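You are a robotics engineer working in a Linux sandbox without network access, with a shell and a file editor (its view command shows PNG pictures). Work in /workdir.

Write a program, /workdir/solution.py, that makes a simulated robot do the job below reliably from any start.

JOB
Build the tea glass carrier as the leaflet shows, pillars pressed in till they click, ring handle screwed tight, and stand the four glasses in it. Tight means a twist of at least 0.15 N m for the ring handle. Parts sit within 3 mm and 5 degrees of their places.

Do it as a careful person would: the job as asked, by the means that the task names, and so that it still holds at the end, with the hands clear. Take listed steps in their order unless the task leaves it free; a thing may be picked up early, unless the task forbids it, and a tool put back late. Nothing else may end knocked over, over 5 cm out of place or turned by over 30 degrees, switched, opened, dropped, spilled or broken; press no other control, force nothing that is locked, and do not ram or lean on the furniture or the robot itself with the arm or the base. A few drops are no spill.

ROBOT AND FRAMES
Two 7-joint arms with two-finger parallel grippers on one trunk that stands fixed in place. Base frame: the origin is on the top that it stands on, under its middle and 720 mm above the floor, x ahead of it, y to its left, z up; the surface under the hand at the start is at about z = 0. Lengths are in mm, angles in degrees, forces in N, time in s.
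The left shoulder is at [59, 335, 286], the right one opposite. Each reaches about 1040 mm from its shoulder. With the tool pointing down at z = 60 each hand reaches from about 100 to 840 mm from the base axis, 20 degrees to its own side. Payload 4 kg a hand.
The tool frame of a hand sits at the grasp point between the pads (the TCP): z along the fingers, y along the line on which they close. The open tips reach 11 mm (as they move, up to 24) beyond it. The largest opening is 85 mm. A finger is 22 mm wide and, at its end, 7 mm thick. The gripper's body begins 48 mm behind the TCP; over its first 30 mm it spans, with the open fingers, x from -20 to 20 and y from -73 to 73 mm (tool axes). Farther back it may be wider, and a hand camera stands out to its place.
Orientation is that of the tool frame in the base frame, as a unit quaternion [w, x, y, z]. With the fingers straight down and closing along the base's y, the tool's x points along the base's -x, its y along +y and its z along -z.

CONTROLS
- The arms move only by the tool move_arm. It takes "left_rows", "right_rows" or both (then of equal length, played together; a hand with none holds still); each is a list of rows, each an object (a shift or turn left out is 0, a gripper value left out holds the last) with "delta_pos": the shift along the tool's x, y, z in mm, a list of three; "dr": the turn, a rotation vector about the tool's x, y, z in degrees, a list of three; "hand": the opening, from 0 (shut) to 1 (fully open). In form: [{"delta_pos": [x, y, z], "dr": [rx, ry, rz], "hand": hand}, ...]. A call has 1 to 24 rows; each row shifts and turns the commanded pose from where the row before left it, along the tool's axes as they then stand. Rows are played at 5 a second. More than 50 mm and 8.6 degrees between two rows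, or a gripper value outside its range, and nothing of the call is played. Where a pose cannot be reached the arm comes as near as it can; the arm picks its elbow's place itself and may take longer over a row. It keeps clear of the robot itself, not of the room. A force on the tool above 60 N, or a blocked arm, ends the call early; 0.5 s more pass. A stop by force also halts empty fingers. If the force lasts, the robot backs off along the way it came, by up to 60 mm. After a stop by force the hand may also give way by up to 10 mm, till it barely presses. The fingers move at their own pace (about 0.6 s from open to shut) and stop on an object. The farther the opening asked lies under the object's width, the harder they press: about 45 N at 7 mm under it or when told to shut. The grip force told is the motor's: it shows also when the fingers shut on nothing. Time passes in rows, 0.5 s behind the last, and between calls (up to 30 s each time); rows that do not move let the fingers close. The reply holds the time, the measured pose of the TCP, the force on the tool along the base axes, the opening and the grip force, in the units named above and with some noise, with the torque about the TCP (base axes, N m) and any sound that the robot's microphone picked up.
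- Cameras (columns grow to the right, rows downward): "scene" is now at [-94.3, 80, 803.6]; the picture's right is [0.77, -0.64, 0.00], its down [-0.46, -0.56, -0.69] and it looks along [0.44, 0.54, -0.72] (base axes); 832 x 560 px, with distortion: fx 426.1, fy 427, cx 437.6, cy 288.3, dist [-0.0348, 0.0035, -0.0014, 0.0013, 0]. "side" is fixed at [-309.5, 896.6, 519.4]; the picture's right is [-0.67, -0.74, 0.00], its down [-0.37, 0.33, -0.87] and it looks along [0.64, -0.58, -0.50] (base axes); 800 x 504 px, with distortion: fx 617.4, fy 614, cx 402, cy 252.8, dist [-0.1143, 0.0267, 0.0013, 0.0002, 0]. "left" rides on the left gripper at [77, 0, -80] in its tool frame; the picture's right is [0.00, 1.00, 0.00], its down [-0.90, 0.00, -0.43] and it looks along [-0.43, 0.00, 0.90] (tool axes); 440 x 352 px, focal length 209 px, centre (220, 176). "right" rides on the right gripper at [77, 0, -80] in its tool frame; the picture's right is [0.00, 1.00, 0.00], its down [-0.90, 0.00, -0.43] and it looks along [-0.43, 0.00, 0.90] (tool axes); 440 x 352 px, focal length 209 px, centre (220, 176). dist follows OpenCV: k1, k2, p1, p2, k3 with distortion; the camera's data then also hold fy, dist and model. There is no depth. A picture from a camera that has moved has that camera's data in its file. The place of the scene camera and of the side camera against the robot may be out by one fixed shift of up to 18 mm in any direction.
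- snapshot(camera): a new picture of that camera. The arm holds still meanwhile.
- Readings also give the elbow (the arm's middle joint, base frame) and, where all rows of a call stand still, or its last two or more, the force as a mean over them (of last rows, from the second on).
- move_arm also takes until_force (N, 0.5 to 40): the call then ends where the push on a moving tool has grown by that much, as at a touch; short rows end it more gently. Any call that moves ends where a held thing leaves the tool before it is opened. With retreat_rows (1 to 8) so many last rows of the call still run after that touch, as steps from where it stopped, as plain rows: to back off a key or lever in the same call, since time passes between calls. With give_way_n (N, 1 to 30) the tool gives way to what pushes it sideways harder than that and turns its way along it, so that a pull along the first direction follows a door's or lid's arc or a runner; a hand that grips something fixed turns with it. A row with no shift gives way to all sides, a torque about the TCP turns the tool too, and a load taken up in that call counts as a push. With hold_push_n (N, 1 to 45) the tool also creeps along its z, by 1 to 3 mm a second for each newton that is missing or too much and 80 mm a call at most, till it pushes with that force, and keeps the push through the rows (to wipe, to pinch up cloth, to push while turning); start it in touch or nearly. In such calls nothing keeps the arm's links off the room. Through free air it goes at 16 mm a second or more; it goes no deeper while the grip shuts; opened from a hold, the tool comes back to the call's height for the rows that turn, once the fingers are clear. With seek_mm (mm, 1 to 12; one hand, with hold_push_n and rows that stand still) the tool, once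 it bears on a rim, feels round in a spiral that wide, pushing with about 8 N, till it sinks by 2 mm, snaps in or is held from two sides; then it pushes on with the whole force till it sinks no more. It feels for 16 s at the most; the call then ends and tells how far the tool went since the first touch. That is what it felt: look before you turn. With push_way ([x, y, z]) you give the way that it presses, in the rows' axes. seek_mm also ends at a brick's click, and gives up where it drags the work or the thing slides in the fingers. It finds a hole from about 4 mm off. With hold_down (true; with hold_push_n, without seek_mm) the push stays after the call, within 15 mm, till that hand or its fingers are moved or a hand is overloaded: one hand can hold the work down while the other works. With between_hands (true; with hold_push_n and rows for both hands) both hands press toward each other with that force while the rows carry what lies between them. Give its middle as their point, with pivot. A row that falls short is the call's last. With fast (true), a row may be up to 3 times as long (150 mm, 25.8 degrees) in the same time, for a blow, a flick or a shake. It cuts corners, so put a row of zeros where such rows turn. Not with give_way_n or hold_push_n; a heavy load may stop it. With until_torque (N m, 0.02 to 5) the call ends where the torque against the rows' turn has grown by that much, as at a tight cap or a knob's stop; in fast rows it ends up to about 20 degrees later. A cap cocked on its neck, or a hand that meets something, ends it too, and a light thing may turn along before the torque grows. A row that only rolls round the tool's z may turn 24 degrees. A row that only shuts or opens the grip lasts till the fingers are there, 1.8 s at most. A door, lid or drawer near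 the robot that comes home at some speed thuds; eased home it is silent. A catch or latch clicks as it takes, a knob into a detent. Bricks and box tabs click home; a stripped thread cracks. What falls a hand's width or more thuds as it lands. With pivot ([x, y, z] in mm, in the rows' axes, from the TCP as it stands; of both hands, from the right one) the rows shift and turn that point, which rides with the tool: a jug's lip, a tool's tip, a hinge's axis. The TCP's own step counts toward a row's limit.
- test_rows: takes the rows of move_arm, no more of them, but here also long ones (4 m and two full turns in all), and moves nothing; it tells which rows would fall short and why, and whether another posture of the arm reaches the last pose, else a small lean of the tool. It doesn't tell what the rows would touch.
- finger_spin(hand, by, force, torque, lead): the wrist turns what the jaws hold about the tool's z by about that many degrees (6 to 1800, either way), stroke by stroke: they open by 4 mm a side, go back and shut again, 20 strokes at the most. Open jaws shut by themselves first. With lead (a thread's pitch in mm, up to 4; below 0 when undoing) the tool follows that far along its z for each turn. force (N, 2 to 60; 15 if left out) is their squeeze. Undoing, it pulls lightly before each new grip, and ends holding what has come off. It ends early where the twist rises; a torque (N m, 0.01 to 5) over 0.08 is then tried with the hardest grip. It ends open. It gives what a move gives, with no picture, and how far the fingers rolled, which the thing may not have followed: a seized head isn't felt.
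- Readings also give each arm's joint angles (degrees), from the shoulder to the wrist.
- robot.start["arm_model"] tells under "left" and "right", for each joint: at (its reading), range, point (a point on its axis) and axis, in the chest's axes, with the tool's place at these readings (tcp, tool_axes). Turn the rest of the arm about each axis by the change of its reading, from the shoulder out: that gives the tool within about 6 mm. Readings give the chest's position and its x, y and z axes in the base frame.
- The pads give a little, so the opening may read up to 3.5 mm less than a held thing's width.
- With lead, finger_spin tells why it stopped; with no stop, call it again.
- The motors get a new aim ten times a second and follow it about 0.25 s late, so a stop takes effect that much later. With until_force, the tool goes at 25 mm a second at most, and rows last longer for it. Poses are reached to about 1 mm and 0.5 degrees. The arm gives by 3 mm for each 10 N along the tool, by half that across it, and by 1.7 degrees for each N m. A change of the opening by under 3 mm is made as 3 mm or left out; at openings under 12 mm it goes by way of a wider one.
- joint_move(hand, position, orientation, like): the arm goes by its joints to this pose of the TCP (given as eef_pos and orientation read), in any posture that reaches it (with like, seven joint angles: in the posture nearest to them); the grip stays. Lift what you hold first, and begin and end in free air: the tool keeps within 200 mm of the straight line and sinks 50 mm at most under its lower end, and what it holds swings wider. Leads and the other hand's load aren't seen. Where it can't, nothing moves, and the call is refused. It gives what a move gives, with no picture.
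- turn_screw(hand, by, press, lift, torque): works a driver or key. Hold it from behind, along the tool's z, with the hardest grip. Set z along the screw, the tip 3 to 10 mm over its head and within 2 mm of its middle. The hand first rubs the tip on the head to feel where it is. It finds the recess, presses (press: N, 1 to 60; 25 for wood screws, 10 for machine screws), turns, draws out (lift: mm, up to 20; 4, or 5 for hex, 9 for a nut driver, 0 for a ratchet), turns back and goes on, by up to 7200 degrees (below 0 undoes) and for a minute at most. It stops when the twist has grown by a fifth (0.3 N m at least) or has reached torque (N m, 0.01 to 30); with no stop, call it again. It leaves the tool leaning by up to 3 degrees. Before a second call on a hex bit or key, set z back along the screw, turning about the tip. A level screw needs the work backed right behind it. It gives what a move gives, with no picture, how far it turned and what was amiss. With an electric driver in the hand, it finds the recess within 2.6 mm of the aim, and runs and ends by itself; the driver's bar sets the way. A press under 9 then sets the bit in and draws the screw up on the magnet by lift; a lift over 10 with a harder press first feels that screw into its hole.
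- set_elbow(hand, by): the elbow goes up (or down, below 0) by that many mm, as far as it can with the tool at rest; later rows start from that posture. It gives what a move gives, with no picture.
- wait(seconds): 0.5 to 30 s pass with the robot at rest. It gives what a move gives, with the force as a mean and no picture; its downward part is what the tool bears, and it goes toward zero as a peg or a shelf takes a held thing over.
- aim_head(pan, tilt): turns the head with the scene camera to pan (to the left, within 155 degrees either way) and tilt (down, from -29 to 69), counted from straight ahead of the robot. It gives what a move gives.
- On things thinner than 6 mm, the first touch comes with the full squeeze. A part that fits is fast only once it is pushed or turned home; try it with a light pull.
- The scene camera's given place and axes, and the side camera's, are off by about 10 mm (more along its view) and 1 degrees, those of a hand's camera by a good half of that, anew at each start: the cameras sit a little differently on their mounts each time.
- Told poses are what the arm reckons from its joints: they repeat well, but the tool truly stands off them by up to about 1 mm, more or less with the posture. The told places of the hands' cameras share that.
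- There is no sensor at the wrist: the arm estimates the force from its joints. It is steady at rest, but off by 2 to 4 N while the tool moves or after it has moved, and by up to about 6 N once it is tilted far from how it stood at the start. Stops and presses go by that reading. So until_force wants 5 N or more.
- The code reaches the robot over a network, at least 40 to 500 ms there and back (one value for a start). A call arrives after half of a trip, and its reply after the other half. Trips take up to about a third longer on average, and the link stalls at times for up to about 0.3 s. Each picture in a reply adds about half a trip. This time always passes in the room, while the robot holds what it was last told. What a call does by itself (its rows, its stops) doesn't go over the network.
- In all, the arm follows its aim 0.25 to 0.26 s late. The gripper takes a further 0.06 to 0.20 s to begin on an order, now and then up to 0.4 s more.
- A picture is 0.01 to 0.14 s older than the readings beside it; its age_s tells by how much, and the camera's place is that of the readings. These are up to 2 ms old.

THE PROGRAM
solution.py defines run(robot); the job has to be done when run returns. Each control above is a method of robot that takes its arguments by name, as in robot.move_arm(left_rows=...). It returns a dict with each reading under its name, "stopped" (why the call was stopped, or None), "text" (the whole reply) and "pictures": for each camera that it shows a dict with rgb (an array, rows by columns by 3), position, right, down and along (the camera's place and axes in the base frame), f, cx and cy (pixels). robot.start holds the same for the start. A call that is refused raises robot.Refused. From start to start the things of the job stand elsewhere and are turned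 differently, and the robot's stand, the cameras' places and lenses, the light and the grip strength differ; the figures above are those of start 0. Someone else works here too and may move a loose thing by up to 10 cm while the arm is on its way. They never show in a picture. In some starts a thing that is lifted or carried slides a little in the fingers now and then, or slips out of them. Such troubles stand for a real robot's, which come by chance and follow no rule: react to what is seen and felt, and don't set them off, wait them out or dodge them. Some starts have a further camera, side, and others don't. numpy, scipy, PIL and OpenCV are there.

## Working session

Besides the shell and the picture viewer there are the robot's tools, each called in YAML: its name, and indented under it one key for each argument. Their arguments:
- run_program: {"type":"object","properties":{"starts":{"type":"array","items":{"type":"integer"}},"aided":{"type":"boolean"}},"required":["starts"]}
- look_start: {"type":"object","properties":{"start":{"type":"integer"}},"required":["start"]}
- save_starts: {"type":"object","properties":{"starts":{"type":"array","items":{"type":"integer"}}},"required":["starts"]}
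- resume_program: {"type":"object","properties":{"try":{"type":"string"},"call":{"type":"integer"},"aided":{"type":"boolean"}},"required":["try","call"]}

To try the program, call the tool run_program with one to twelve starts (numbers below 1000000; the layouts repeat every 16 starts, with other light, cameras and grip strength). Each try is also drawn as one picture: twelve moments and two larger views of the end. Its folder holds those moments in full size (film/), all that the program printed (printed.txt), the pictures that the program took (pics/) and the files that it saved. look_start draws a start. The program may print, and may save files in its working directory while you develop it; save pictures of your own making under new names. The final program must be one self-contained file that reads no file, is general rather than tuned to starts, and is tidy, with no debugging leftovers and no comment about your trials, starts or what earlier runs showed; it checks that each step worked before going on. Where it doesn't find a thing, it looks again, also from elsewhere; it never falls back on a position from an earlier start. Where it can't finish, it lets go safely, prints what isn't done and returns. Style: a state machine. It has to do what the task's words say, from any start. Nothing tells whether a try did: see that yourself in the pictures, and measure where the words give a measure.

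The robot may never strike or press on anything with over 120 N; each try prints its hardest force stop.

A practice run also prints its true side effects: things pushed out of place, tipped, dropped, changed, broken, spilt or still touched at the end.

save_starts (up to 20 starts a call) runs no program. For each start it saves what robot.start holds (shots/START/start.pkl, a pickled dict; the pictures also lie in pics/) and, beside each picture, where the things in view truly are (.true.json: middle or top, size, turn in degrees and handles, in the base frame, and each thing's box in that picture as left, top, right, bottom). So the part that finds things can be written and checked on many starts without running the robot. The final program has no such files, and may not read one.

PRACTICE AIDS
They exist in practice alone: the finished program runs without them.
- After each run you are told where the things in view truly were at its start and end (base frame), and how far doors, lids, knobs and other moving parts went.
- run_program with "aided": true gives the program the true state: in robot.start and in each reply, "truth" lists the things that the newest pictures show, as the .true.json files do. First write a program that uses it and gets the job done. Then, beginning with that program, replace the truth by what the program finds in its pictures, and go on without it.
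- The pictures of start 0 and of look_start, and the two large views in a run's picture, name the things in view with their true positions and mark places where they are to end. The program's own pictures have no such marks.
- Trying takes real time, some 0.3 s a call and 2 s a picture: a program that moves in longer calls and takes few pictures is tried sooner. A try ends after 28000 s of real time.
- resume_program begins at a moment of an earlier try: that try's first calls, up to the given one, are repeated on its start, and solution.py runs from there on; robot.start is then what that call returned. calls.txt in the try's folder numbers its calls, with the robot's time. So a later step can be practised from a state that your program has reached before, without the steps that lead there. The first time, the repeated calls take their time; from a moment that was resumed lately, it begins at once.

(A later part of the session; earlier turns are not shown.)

```bash
cd /workdir && ls && grep -a -E "Setback|HEARD|UNWIND|Not done|is built|BUG" runs/043*/log.txt | cut -c1-220 | head -80
```

```text
build.py
cal.pkl
col.py
crops.py
devlib.py
e1.py
e30.py
e31.py
e32.py
e33.py
e34.py
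ed.py
exp0.py
explib.py
final_a.py
final_b.py
geo.py
gl.pkl
heldset.pk
heldset2.pk
jj.py
lay.py
lg.sh
lib.py
meas.py
mem.txt
mkresume.py
mont.py
moved.py
o.txt
o1.py
o2.py
o20.py
o21.py
o22.py
o23.py
o24.py
o25.py
o26.py
o27.py
o28.py
o29.py
o3.py
o30.py
o31.py
o32.py
o33.py
o34.py
o35.py
o36.py
o37.py
o38.py
o39.py
o4.py
o40.py
o41.py
o42.py
o43.py
o44.py
o5.py
o6.py
o7.py
o8.py
o9.py
off.py
p1.png
pics
rim.py
runs
scene_008_start16.pkl
scene_008_start26.pkl
scene_009_start14.pkl
scene_009_start17.pkl
scene_009_start19.pkl
scene_009_start20.pkl
scene_009_start25.pkl
scene_009_start27.pkl
scene_009_start31.pkl
scene_009_start7.pkl
shots
sim2.py
simlite.py
slides.py
solution.py
src
src_v1
src_v2
src_v3
src_v4
src_v5
src_v6
src_v7
src_v8
st.py
start0
summ.py
t_drop.py
t_drop2.py
t_fault.py
t_lift.py
t_noskirt.py
t_resume.py
t_survey.py
t_x.py
v
vw.py
x12.pkl
runs/043_start6001/log.txt:The carrier is built and the four glasses stand in it.
runs/043_start6002/log.txt:The carrier is built and the four glasses stand in it.
runs/043_start6005/log.txt:The carrier is built and the four glasses stand in it.
runs/043_start6006/log.txt:Setback: the move was stopped (stopped in row 4 (left hand): the held thing left the tool; the commanded pose is now the measured one).
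runs/043_start6006/log.txt:The carrier is built and the four glasses stand in it.
runs/043_start6007/log.txt:Setback: the move was stopped (stopped in row 4 (left hand): the held thing left the tool; the commanded pose is now the measured one).
runs/043_start6007/log.txt:Setback: the glass is not where it was.
runs/043_start6007/log.txt:UNWIND [132.3 -30.7  82.2  83.   31.   99.9 -45. ]
runs/043_start6007/log.txt:The carrier is built and the four glasses stand in it.
runs/043_start6008/log.txt:Setback: the move was stopped (stopped in row 1 (left hand): the held thing left the tool; the commanded pose is now the measured one).
runs/043_start6008/log.txt:UNWIND [ 45.5 -19.4 126.3 124.5  -5.9  73.3 111.3]
runs/043_start6008/log.txt:UNWIND [135.3 -39.9 118.8  91.3  24.3  92.8  98.5]
runs/043_start6008/log.txt:The carrier is built and the four glasses stand in it.
runs/043_start6009/log.txt:The carrier is built and the four glasses stand in it.
runs/043_start6012/log.txt:HEARD 267.6 : thud
runs/043_start6012/log.txt:Setback: the move was stopped (stopped in row 5 (left hand): the held thing left the tool; the commanded pose is now the measured one).
runs/043_start6012/log.txt:UNWIND [ 131.5   27.1   93.9  134.1   10.7   32.8 -109.1]
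runs/043_start6012/log.txt:Setback: the move was stopped (stopped in row 5 (left hand): the held thing left the tool; the commanded pose is now the measured one).
runs/043_start6012/log.txt:Setback: the move was stopped (stopped in row 4 (left hand): the held thing left the tool; the commanded pose is now the measured one).
runs/043_start6012/log.txt:The carrier is built and the four glasses stand in it.
runs/043_start6013/log.txt:The carrier is built and the four glasses stand in it.
runs/043_start6014/log.txt:Setback: the glass is not where it was.
runs/043_start6014/log.txt:UNWIND [147.7 -23.7 116.3 103.   23.1  67.8  51.3]
runs/043_start6014/log.txt:UNWIND [136.2 -39.9 120.1  90.3  23.8  93.2  99. ]
runs/043_start6014/log.txt:The carrier is built and the four glasses stand in it.
runs/043_start6015/log.txt:The carrier is built and the four glasses stand in it.
runs/043_start6016/log.txt:Setback: the glass is not where it was.
runs/043_start6016/log.txt:UNWIND [109.9 -54.  127.4  56.5  17.2  94.6  58.6]
runs/043_start6016/log.txt:The carrier is built and the four glasses stand in it.
```

```bash
cd /workdir && wc -l src/*.py && cat build.py && cat o40.py && cat o32.py
```

```text
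  193 src/10_core.py
  203 src/20_arm.py
  141 src/30_camera.py
  307 src/35_shapes.py
   37 src/40_square.py
  308 src/45_search.py
  263 src/50_plan.py
  271 src/60_hand.py
  343 src/70_job.py
 2066 total
import sys,glob
s=''.join(open(f).read() for f in sorted(glob.glob('src/*.py')))
open('lib.py','w').write(s)
if len(sys.argv)==1: s=''.join(l for l in s.splitlines(True) if not l.rstrip().endswith('# DEV'))
for f in sys.argv[1:]: s+='\n'+open(f).read()
open('solution.py','w').write(s.rstrip('\n')+'\n')
from o32 import *
R={4008:([(492,227),(430,161),(426,289),(364,223)],[(428,225)]*2,[(469,187),(389,185),(386,264),(468,267)]),
4010:([(365,225),(429,161),(428,289),(493,225)],[(429,225)]*2,[(468,185),(389,184),(387,265),(468,266)]),
4011:([(376,238),(314,172),(442,176),(380,110)],[(378,174)]*2,[(418,135),(418,215),(340,133),(337,212)]),
4012:([(365,223),(428,288),(430,160),(493,225)],[(429,224)]*2,[(389,182),(468,265),(389,264),(470,184)]),
4013:([(448,177),(320,170),(387,110),(380,238)],[(384,174)]*2,[(342,212),(425,135),(346,131),(421,215)]),
4014:([(364,216),(418,289),(438,163),(491,236)],[(428,226)]*2,[(394,180),(462,271),(473,192),(382,259)]),
4016:([(432,361),(495,426),(367,424),(430,489)],[(431,425)]*2,[(472,386),(391,384),(390,465),(470,466)]),
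4017:([(367,225),(432,288),(495,223),(430,160)],[(431,224)]*2,[(471,183),(392,184),(392,264),(472,264)]),
4018:([(430,161),(364,223),(492,227),(426,289)],[(428,225)]*2,[(468,187),(389,183),(387,263),(466,266)]),
4019:([(371,173),(499,173),(435,237),(435,109)],[(435,173)]*2,[(474,133),(475,213),(395,213),(395,132)])}
for k,v in R.items(): print(k,abs(offs(*v)[0]))
import numpy as np,pickle,glob,sys
np.set_printoptions(precision=1,suppress=True,linewidth=200)
def offs(P,mid,G):
    P=np.array(P,float);c=np.vstack([P,mid]).mean(0)
    z=((P-c)@[1,1j])**4;a=np.angle(z.mean())/4
    g=((np.array(G,float)-c)@[1,1j])*np.exp(-1j*a)
    return g-40*(np.sign(g.real)+1j*np.sign(g.imag)),g
R={208:([(434,361),(433,489),(498,425),(370,424)],[(435,425),(434,425),(434,425)],[(394,384),(475,466),(394,463),(474,384)]),
209:([(368,222),(432,287),(433,159),(496,223)],[(433,223),(432,223),(432,223)],[(392,261),(473,263),(475,183),(396,181)]),
210:([(430,287),(369,219),(437,159),(497,226)],[(433,223),(433,223),(433,223)],[(396,180),(472,264),(391,258),(477,183)]),
211:([(428,235),(436,107),(496,175),(368,167)],[(433,171),(432,171),(432,171)],[(474,133),(470,213),(389,208),(394,129)]),
212:([(432,160),(432,288),(368,224),(496,224)],[(433,224),(432,224),(432,224)],[(473,263),(393,263),(392,184),(473,184)]),
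213:([(365,224),(429,160),(493,224),(428,288)],[(428,223),(429,224),(429,224)],[(387,263),(469,263),(388,183),(469,184)]),
214:([(496,275),(432,338),(368,274),(433,210)],[(433,274),(432,274),(432,274)],[(393,314),(474,315),(473,234),(391,235)]),
215:([(429,287),(365,224),(429,159),(493,223)],[(429,224),(429,223),(429,223)],[(389,182),(469,263),(470,183),(387,264)]),
216:([(494,226),(428,287),(366,221),(432,159)],[(430,223)]*3,[(389,261),(468,264),(391,182),(471,184)]),
217:([(494,227),(428,289),(366,224),(432,161)],[(431,226),(430,225),(430,225)],[(392,184),(470,267),(390,265),(472,186)]),
218:([(367,225),(495,225),(432,289),(431,161)],[(431,225)]*3,[(392,265),(473,265),(471,185),(392,185)]),
219:([(379,235),(446,174),(386,107),(319,167)],[(382,171),(383,171),(382,171)],[(346,126),(420,212),(426,132),(341,208)])}
if __name__=='__main__':
  for k,v in R.items(): print(k,abs(offs(*v)[0]))
  A=[]
  for r in sorted(r for a in ('017','018','025','026') for r in glob.glob('runs/'+a+'*')):
    for f in sorted(glob.glob(r+'/view*.pkl'))[::-1][:5]:
        T=pickle.load(open(f,'rb'))['truth'] or []
        P=[t['centre'][:2] for t in T if t['name']=='brass pillar' and abs(t['centre'][2]-49)<2]
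        G=[t['centre'][:2] for t in T if t['name']=='tea glass' and abs(t['centre'][2]-72)<3]
        M=[t['centre'][:2] for t in T if t['name'] in('carrier base','ring handle')]
        if len(P)==4 and len(G)==4:
            o=offs(P,M,G)[0];A+=list(abs(o));print(r[5:],abs(o),[t.get('tilt') for t in T if t['name']=='tea glass']);break
  print(np.percentile(A,[50,90,99,100]))
```

```bash
cd /workdir && cp -r src src_v9 && python3 build.py && awk 'length>120' solution.py; grep -n "DEV" solution.py; cp solution.py final_c.py; sed -n 1,560p solution.py
```

```text
"""Builds the tea glass carrier and stands the four glasses in it.

The left arm does the work with its hand camera; the right arm keeps out of the way.
Lengths are in mm and angles in degrees, in the robot's base frame unless said otherwise.
"""
import copy
import itertools
from collections import namedtuple
from contextlib import suppress
from enum import Enum
from functools import cache, cached_property, lru_cache, partial

import cv2
import numpy as np
from scipy.spatial.distance import cdist
from scipy.spatial.transform import Rotation

# ---------------------------------------------------------------------------------------------
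# The kit
# ---------------------------------------------------------------------------------------------

BOARD_HALF, BOARD_HEIGHT = (170.0, 215.0), 9.0
RACK = ((-97.5, -145.5), (50.0, 50.0), 12.0)        # what is fixed on the board: middle, half size, height
RACK_HOLE_OFFSET = 27.5
RAILS = [((-93.0, y), (65.0, 16.0), 10.0) for y in (-64.0, 64.0)]
TEA_THINGS = [((110.0, 355.0), (252.0, 80.0), 122.0), ((138.0, 385.0), (224.0, 80.0), 168.0),       # beside the board
              ((100.0, -325.0), (240.0, 70.0), 14.0), ((260.0, -320.0), (105.0, 70.0), 98.0),
              ((220.0, -430.0), (145.0, 70.0), 130.0)]
LEAFLET_HALF_WIDTH, LEAFLET_LENGTH, LEAFLET_LEAN = 215.0, 326.0, 35.0
SQUARE = 75.0                       # half the side of the base and of the plate
BASE_HEIGHT = 20.0
SEAT_OFFSET, CORK_RADIUS = 40.0, 22.1
CORK_COLOUR = np.array([170.0, 134.0, 87.0])
SOCKET_OFFSET, SOCKET_RADIUS = 64.0, 4.0
PIN_LENGTH, PLATE_LEVEL, SLEEVE_LEVEL = 9.0, 48.0, 98.0     # levels of their tops over the base
ROD_RADIUS, ROD_HEIGHT = 4.0, 107.0
PLATE_THICKNESS, BIG_HOLE_RADIUS = 6.0, 25.6
CORNERS = np.array([[1, 1, 0], [-1, 1, 0], [-1, -1, 0], [1, -1, 0]], float)
SIDES = np.array([[1, 0, 0], [0, 1, 0], [-1, 0, 0], [0, -1, 0]], float)

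UP = np.array([0.0, 0.0, 1.0])
FINGERS_DOWN = np.diag([-1.0, 1.0, -1.0])
MAX_OPENING = 85.0
CAMERA_PLACE = np.array([77.0, 0.0, -80.0])


class Setback(Exception):
    """A step did not work; the state machine looks at the scene again and retries."""


class OutOfReach(Setback):
    """The arm came only part of the way."""


# ---------------------------------------------------------------------------------------------
# Geometry
# ---------------------------------------------------------------------------------------------

def norm(v):
    return float(np.linalg.norm(v))


def unit(v):
    v = np.asarray(v, float)
    return v / np.maximum(np.linalg.norm(v, axis=-1, keepdims=True), 1e-9)


def rotation(vector):
    """The matrix of a rotation vector."""
    return cv2.Rodrigues(np.radians(np.asarray(vector, float)))[0]


def rotation_vector(matrix):
    return Rotation.from_matrix(matrix).as_rotvec(degrees=True)


def spin(yaw):
    return rotation([0, 0, yaw])


def heading(v):
    return float(np.degrees(np.arctan2(v[1], v[0])))


def wrapped(angle):
    return (angle + 180) % 360 - 180


def angle_between(a, b):
    return float(np.degrees(np.arccos(np.clip(unit(a) @ unit(b), -1, 1))))


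def swing(a, b):
    """The rotation vector of the shortest turn that takes direction a to direction b."""
    return unit(np.cross(a, b)) * angle_between(a, b)


def circle(count):
    t = np.linspace(0, 2 * np.pi, count, endpoint=False)
    return np.c_[np.cos(t), np.sin(t), np.zeros(count)]


class Pose:
    """A place and an orientation; pose * other chains them, pose(points) maps points."""

    def __init__(self, p=(0, 0, 0), R=np.eye(3)):
        self.p, self.R = np.array(p, float), np.array(R, float)

    def __mul__(self, other):
        return Pose(self(other.p), self.R @ other.R)

    def __call__(self, points):
        return np.asarray(points, float) @ self.R.T + self.p

    def inverse(self):
        return Pose(-self.R.T @ self.p, self.R.T)

    def shifted(self, offset):
        return Pose(self.p + offset, self.R)

    def raised(self, height):
        return self.shifted(height * UP)

    def at_height(self, z):
        return self.raised(z - self.p[2])

    def nudged(self, change):
        """Shifted by change[:3] and turned about its own origin by change[3:]."""
        return Pose(self.p + change[:3], rotation(change[3:6]) @ self.R)

    @property
    def axis(self):
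        return self.R[:, 2]

    @property
    def yaw(self):
        return heading(self.R[:, 0])

    @property
    def tilt(self):
        return angle_between(self.axis, UP)


def tool_orientation(yaw, lean=(0, 0)):
    """Fingers down, turned by yaw about the vertical, then leant by a level rotation vector."""
    return rotation([lean[0], lean[1], 0]) @ spin(yaw) @ FINGERS_DOWN


def tool_angles(R):
    """The lean (two numbers) and the yaw of a tool orientation."""
    lean = swing(-UP, R[:, 2])
    return np.array([lean[0], lean[1], heading((rotation(lean).T @ R @ FINGERS_DOWN)[:, 0])])


def fingertip(opening):
    """How far the fingertips reach beyond the TCP at this opening."""
    return min(24.5, np.sqrt(57.15 ** 2 - (opening / 2 - 4.9) ** 2) - 32.0)


@lru_cache(maxsize=64)
def hand_boxes(opening):
    """The hand as boxes (low corner, high corner) in the tool frame, those of the fingertips first."""
    tip, half = fingertip(opening), opening / 2

    def span(z):
        return np.interp(z, (-85, tip - 46), (max(68, half + 31), half + 31))

    finger = [((-11, half, tip - 8), (11, half + 8, tip)),
              ((-11, half, tip - 38), (11, half + 14, tip - 8)),
              ((-15, half, tip - 52), (15, span(tip - 52), tip - 38)),
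              ((-17, half, -48), (17, span(-48), tip - 52))]
    fingers = [box for a, b in finger for box in ((a, b), ((a[0], -b[1], a[2]), (b[0], -a[1], b[2])))]
    body = [((-20, -span(low), low), (20, span(low), high)) for low, high in ((-62, -48), (-100, -62))]
    body += [((-38, -38, -190), (38, 38, -85)),
             ((-62, -62, -380), (62, 62, -190)),
             ((-54, -19, -122), (-30, 19, -78)),
             ((30, -14, -120), (96, 14, -76)),
             ((30, -48, -168), (74, 48, -128))]
    return np.array(fingers + body, float)


@cache
def swept_tips(width, opening):
    """Points that the fingertips pass, in the tool frame, as they shut from this opening to this width."""
    return np.array([(x, side * (w / 2 + y), fingertip(w) - z) for w in np.linspace(width, opening, 3)
                     for x in (-11, -4, 4, 11) for y in (0, 8) for z in (0, 8) for side in (-1, 1)])


def box_corners(boxes):
    pick = np.array(list(itertools.product((0, 1), repeat=3)))
    return boxes[:, pick, np.arange(3)]


# ---------------------------------------------------------------------------------------------
# Motion
# ---------------------------------------------------------------------------------------------

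class Arm:
    """Moves one arm through poses in the base frame and keeps its newest readings."""

    UPPER_ARM, FOREARM, HAND = 420.8, 314.3, 309.6
    EASY_POSTURE = [0, 10, 0, 90, 0, 80, 0]
    ROWS_PER_CALL = 24

    def __init__(self, robot, side):
        self.robot, self.side = robot, side
        model = robot.start["arm_model"][side]
        self.shoulder = np.add(model["point"][1], robot.start["chest position"])
        self.roll_sign = np.sign(np.dot(model["axis"][6], np.array(model["tool_axes"])[2]))
        self.reply = robot.start
        self.aim = self.pose
        self.clicks = 0

    def read(self, name):
        return np.array(self.reply[f"{self.side}_{name}"], float)

    @property
    def pose(self):
        w, x, y, z = self.read("orientation")
        return Pose(self.read("eef_pos"), Rotation.from_quat([x, y, z, w]).as_matrix())

    @property
    def opening(self):
        return float(self.read("gripper_width"))

    @cached_property
    def column(self):
        """Points of the arm's own foot and shoulder."""
        return np.vstack([(46 if drop > 60 else 54) * circle(20) + self.shoulder - drop * UP
                          for drop in range(-45, 286, 15)])

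    def wrist(self, pose):
        return pose.p - self.HAND * pose.axis - self.shoulder

    def roll(self, pose, near=0.0):
        """The last joint's angle at this pose with the elbow up, within half a turn of near."""
        return wrapped(heading(self.wrist(pose)) - 180 - tool_angles(pose.R)[2] - near) + near

    def elbow(self, pose):
        """The elbow's highest place, from the shoulder, for this pose."""
        wrist = self.wrist(pose)
        distance, level = norm(wrist), norm(wrist[:2])
        rise = np.arctan2(wrist[2], level) + np.arccos(np.clip(
            (self.UPPER_ARM ** 2 + distance ** 2 - self.FOREARM ** 2) / (2 * self.UPPER_ARM * distance), -1, 1))
        return self.UPPER_ARM * np.r_[np.cos(rise) * wrist[:2] / level, np.sin(rise)]

    def strain(self, pose):
        """Near 0 for a pose in easy reach, 1 or more for one at a joint's limit or where the wrist may flip."""
        wrist = self.wrist(pose)
        distance = norm(wrist)
        if not 245 < distance < 725 or norm(wrist[:2]) < 120:
            return 9.0
        forearm, across = unit(wrist - self.elbow(pose)), unit(np.cross(UP, wrist))
        bend = angle_between(forearm, pose.axis)
        twist = abs(heading([np.cross(across, forearm) @ pose.axis, across @ pose.axis]))
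        return max(0.0, (290 - distance) / 38, (distance - 670) / 50, (bend - 95) / 18, (30 - bend) / 15,
                   (twist - 55) / 35, (abs(self.roll(pose)) + twist / 3 - 135) / 35)

    @property
    def flipped(self):
        """Whether the wrist or the shoulder has gone over into a posture with little room to turn."""
        joints = self.read("joint angles")
        return joints[5] < 0 or abs(joints[[0, 2, 4]]).max() > 125

    def skirt(self, pose, height):
        """The way from this pose up to this height, bent outward where a held thing would meet the shoulder."""
        out = (pose.p - self.shoulder) * [1, 1, 0]
        aside = max(0.0, 180 - norm(out)) * unit(out)
        return [pose.at_height(max(pose.p[2], min(height, 185))), pose.shifted(aside).at_height(height)]

    def path(self, poses, step, turn):
        """Poses on the way from the present aim through these, at most step and turn apart.

        Place, lean and yaw change evenly, and the yaw goes the way round that the wrist allows.
        """
        here = np.r_[self.aim.p, tool_angles(self.aim.R)]
        roll = self.roll(self.aim, self.roll_sign * self.read("joint angles")[6])
        here[5] = heading(self.wrist(self.aim)) - 180 - roll
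        way = []
        for pose in poses:
            change = np.r_[pose.p, tool_angles(pose.R)] - here
            change[5] = wrapped(change[5])
            if abs(change[5]) > 15:
                change[5] = heading(self.wrist(pose)) - 180 - self.roll(pose) - here[5]
            count = int(np.ceil(max(norm(change[:3]) / step, norm(change[3:]) / turn, 1e-6)))
            for c in np.linspace(here, here + change, count + 1)[1:]:
                way.append(Pose(c[:3], tool_orientation(c[5], c[3:5])))
            here = here + change
        return way

    @staticmethod
    def _rows(start, way):
        steps = [a.inverse() * b for a, b in zip([start] + way, way)]
        return [{"delta_pos": s.p.tolist(), "dr": rotation_vector(s.R).tolist()} for s in steps]

    def play(self, rows, **options):
        self.reply = self.robot.move_arm(**{f"{self.side}_rows": rows}, **options)
        self.clicks += "snap" in self.reply["text"]
        return self.reply

    def can_reach(self, *poses):
        """Whether the arm can go through these poses from where it is."""
        step, turn = 120.0, 40.0
        while len(way := self.path(poses, step, turn)) > self.ROWS_PER_CALL:
            step, turn = 1.3 * step, 1.3 * turn
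        try:
            reply = self.robot.test_rows(**{f"{self.side}_rows": self._rows(self.aim, way)})
        except self.robot.Refused:
            return False
        return "fall short" not in reply["text"]

    def move(self, *poses, step=40.0, turn=7.0, opening=None, **options):
        """Goes through the poses. Returns whether a touch that was asked for ended the move."""
        way = self.path(poses, step, turn)
        way += way[-1:] * (not options)
        calls = int(np.ceil(len(way) / (self.ROWS_PER_CALL if options else 14)))
        for call, indices in enumerate(np.array_split(np.arange(len(way)), calls)):
            if call and not options:
                self.raise_elbow()
            part = [way[k] for k in indices]
            rows = self._rows(self.aim, part)
            if opening is not None:
                rows[0]["hand"] = opening / MAX_OPENING
            reply = self.play(rows, **options)
            error = part[-1].inverse() * self.pose
            on_course = norm(error.p) < 1.3 and norm(rotation_vector(error.R)) < 0.5
            self.aim = part[-1] if on_course and not reply["stopped"] else self.pose
            if reply["stopped"] and "as was asked" in reply["stopped"]:
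                return True
            if reply["stopped"]:
                raise Setback(f"the move was stopped ({reply['stopped']})")
            if "out of reach" in reply["text"]:
                self.aim = self.pose
                if norm(error.p) > 8 or norm(rotation_vector(error.R)) > 3:
                    raise OutOfReach("a pose is out of reach")
        return False

    def push(self, force, rows, **options):
        """Plays the rows while pushing straight down with this force."""
        reply = self.play(rows, hold_push_n=force, push_way=(-UP @ self.pose.R).tolist(), **options)
        self.aim = self.pose
        return reply

    def settle(self, pose, within=0.45):
        """Trims away what is left between the measured pose and this one."""
        for _ in range(3):
            error = self.pose.inverse() * pose
            if norm(error.p) < within and norm(rotation_vector(error.R)) < 0.3:
                break
            self.aim = self.pose
            self.move(pose)
        self.aim = pose

    def grip(self, opening):
        """Drives the fingers toward this opening and returns the one that they reach."""
        self.play([{"hand": float(np.clip(opening / MAX_OPENING, 0, 1))}])
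        return self.opening

    def raise_elbow(self):
        """Takes the elbow back up if it has sunk toward the things on the table."""
        sunk = (self.shoulder + self.elbow(self.aim))[2] - self.read("elbow")[2]
        if sunk > 70:
            with suppress(self.robot.Refused):
                self.reply = self.robot.set_elbow(hand=self.side, by=sunk - 10)
            self.aim = self.pose

    def rise(self, height, step=30.0):
        """Goes straight up to this height, or as far as the arm can."""
        with suppress(OutOfReach):
            if height > self.aim.p[2] + 1:
                self.move(self.aim.at_height(height), step=step)

    def unwind(self, place):
        """Goes by the joints toward an easy posture, with the fingers down at this place high above the things."""
        self.rise(330)
        if self.aim.p[2] < 280:
            self.move(Pose(self.aim.p + 60 * UP, tool_orientation(tool_angles(self.aim.R)[2])))
            self.rise(330)
        x, y, z, w = Rotation.from_matrix(tool_orientation(heading(place - self.shoulder) - 180)).as_quat()
        for posture in ({"like": self.EASY_POSTURE}, {}, {"like": self.EASY_POSTURE}):
            with suppress(self.robot.Refused):
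                self.reply = self.robot.joint_move(hand=self.side, position=list(place), orientation=[w, x, y, z],
                                                   **posture)
                if posture:
                    break
        self.aim = self.pose

    def release(self, opening):
        """Opens the fingers; the arm then relaxes, and goes on from where that leaves it."""
        self.grip(opening)
        self.aim = self.pose


# ---------------------------------------------------------------------------------------------
# Pictures
# ---------------------------------------------------------------------------------------------

class Camera:
    """The hand camera, with its corrections for colour and for how it sits on its mount."""

    def __init__(self, arm):
        self.arm = arm
        self.correction = Pose()
        self.gain = np.ones(3, np.float32)
        self.slack = 16             # pixels by which the fingers may be off their computed outline

    def look(self):
        picture = self.arm.robot.snapshot(camera=self.arm.side)["pictures"][self.arm.side]
        return View(self, picture, self.arm.pose, self.arm.opening)

    def balance(self, views, base):
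        """Sets the gain so that the cork discs of the base show in their known colour."""
        cork = base(np.vstack([SEAT_OFFSET * c + 8 * circle(8) for c in CORNERS]))
        seen = np.vstack([v.sample(v.rgb, cork)[v.sees(cork)] for v in views])
        self.gain = (CORK_COLOUR / np.median(seen, axis=0)).astype(np.float32)


def kept(count):
    """Keeps so many of the newest results of a view's method, for as long as the camera's settings stay."""
    def keeping(method):
        results = lru_cache(count)(lambda settings, view, *args: method(view, *args))
        return lambda view, *args: results((view.camera.slack, *view.camera.gain), view, *args)
    return keeping


class View:
    """One picture, with its projection and the colour measures that tell the parts apart."""

    MIXES = {"light": (0, 1, 0), "teal": (-1, 0, 1), "brass": (0, 0.66, -1), "red": (1, -2, 1)}

    def __init__(self, camera, picture, tool, opening):
        self.camera, self.tool, self.opening = camera, tool, opening
        axes = Rotation.from_matrix(np.c_[picture["right"], picture["down"], picture["along"]]).as_matrix()
        self.told = Pose(picture["position"], axes)
        self.focal = float(picture["f"])
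        self.centre = np.array([picture["cx"], picture["cy"]]) - 0.5
        self.pixels = picture["rgb"]
        self.hiders = list(tool(hand_outline(opening)))

    def past(self, bodies):
        """The same view, in which these bodies (each a set of points) hide what lies behind them."""
        view = copy.copy(self)
        view.hiders = self.hiders + bodies
        return view

    @property
    def rgb(self):
        return cv2.GaussianBlur(np.asarray(self.pixels, np.float32), (0, 0), 0.6)

    @property
    def pose(self):
        return self.told * self.camera.correction

    def project(self, points):
        pose = self.pose
        local = (points - pose.p) @ pose.R
        return local[..., :2] / np.maximum(local[..., 2:], 1.0) * self.focal + self.centre

    def on_level(self, pixel, z):
        """Where the ray through a pixel meets the level z."""
        ray = self.pose.R @ np.r_[(np.asarray(pixel) - self.centre) / self.focal, 1]
        return self.pose.p + ray * (z - self.pose.p[2]) / ray[2]

    def sample(self, image, points):
        return sample(image, self.project(points))

    def sees(self, points):
        return self.sample(self.free(), points) > 0.99

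    @kept(40)
    def free(self):
        """1 where the hand does not hide the scene."""
        mask = np.zeros(np.shape(self.pixels)[:2], np.uint8)
        for piece in self.hiders:
            pixels = np.clip(self.project(piece), -4000, 4000).round().astype(np.int32)
            cv2.fillConvexPoly(mask, cv2.convexHull(pixels), 1)
        mask = cv2.dilate(mask, cv2.getStructuringElement(cv2.MORPH_ELLIPSE, (2 * self.camera.slack + 1,) * 2))
        return np.pad(1.0 - mask[2:-2, 2:-2], 2).astype(np.float32)

    @kept(10)
    def measure(self, name):
        """A picture in which the material of this name stands out."""
        rgb = self.rgb * self.camera.gain
        if name == "clear":
            return 70 * np.log(rgb.mean(2) + 20)
        return rgb @ np.array(self.MIXES[name], np.float32)

    @kept(20)
    def mask(self, name):
        """From 0 to 1: how surely each pixel shows the teal plate, brass or the red sleeve."""
        red, green, blue = np.moveaxis(self.rgb * self.camera.gain, 2, 0)
        if name == "teal":
            return np.clip(((green + blue) / 2 - red) / (green + 12) / 0.2 - 0.8, 0, 1)
        if name == "brass":
            return np.clip((self.measure(name) - 0.04 * green - 4) / 10, 0, 1) * (red > green)
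        return np.clip((self.measure(name) - 0.2 * red - 10) / 14, 0, 1) * (red > blue)

    @kept(16)
    def grain(self, name, blur):
        """The direction of the edges (as a doubled angle, fading where they are weak), and free()."""
        image = self.measure(name) if name == "clear" else 40 * self.mask(name)
        gx, gy = (cv2.Sobel(image, cv2.CV_32F, *order, scale=1 / 8) for order in ((1, 0), (0, 1)))
        xx, yy, xy = (cv2.GaussianBlur(p, (0, 0), blur) for p in (gx * gx, gy * gy, gx * gy))
        weight = self.free() / (xx + yy + 3)
        return np.dstack([(xx - yy) * weight, 2 * xy * weight, self.free()])


def hand_outline(opening):
    """Convex pieces that cover what the hand camera sees of the hand."""
    tip, half = fingertip(opening), opening / 2
    finger = [[(x, y, z) for x in (-11, 11) for y, z in
               ((half, tip), (half + 7, tip), (half + 14, tip - 9), (half + 14, tip - 38), (half, tip - 38))],
              [(x, y, z) for x in (-17, 17) for y, z in
               ((half + 1, tip - 38), (half + 31, tip - 46), (72, -85), (10, -85), (min(half + 1, 12), -66))]]
    palm = [(x, y, z) for x in (-20, 20) for y, z in ((-26, -47), (26, -47), (40, -85), (0, -85), (-40, -85))]
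    return np.array(finger + (np.array(finger) * [1, -1, 1]).tolist() + [palm], float)


def sample(image, pixels):
    """The image's values at these (column, row) places; 0 outside the picture."""
    flat = np.asarray(pixels, np.float32).reshape(-1, 2)
    padded = np.zeros((-len(flat) % 1024 + len(flat) or 1024, 2), np.float32)
    padded[:len(flat)] = flat
    values = cv2.remap(image, padded.reshape(-1, 1024, 2), None, cv2.INTER_LINEAR)
    return values.reshape((-1,) + image.shape[2:])[:len(flat)].reshape(pixels.shape[:-1] + image.shape[2:])


def level_grid(centre, half, cell, z):
    """A square of points on the level z; rows run along x and columns along y."""
    steps = np.arange(-half, half + cell / 2, cell)
    x, y = np.meshgrid(centre[0] + steps, centre[1] + steps, indexing="ij")
    return np.dstack([x, y, np.full_like(x, z)])


# ---------------------------------------------------------------------------------------------
# Shapes. An outline is an array of (point, direction along the edge, direction outward), in the
# shape's own frame and for an eye in that frame; the shape's measure falls going outward.
# ---------------------------------------------------------------------------------------------

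INWARD = np.array([[1], [1], [-1]])


def round_edge(centre, radius, count):
    radial = circle(count)
    return np.stack([centre + radius * radial, np.cross(UP, radial), radial], axis=1)


def straight_edge(start, end, outward, count):
    points = np.linspace(start, end, 2 * count + 1)[1::2]
    return np.stack(np.broadcast_arrays(points, unit(end - start), outward), axis=1)


def rectangle_edge(half, count):
    corners = CORNERS * [*half, 0]
    return np.vstack([straight_edge(corners[k - 1], corners[k], SIDES[k], count) for k in range(4)])


def rectangle_points(half, spacing):
    x, y = np.meshgrid(*(np.linspace(-h, h, int(2 * h / spacing) + 2) for h in half))
    return np.c_[x.ravel(), y.ravel(), np.zeros(x.size)]
```

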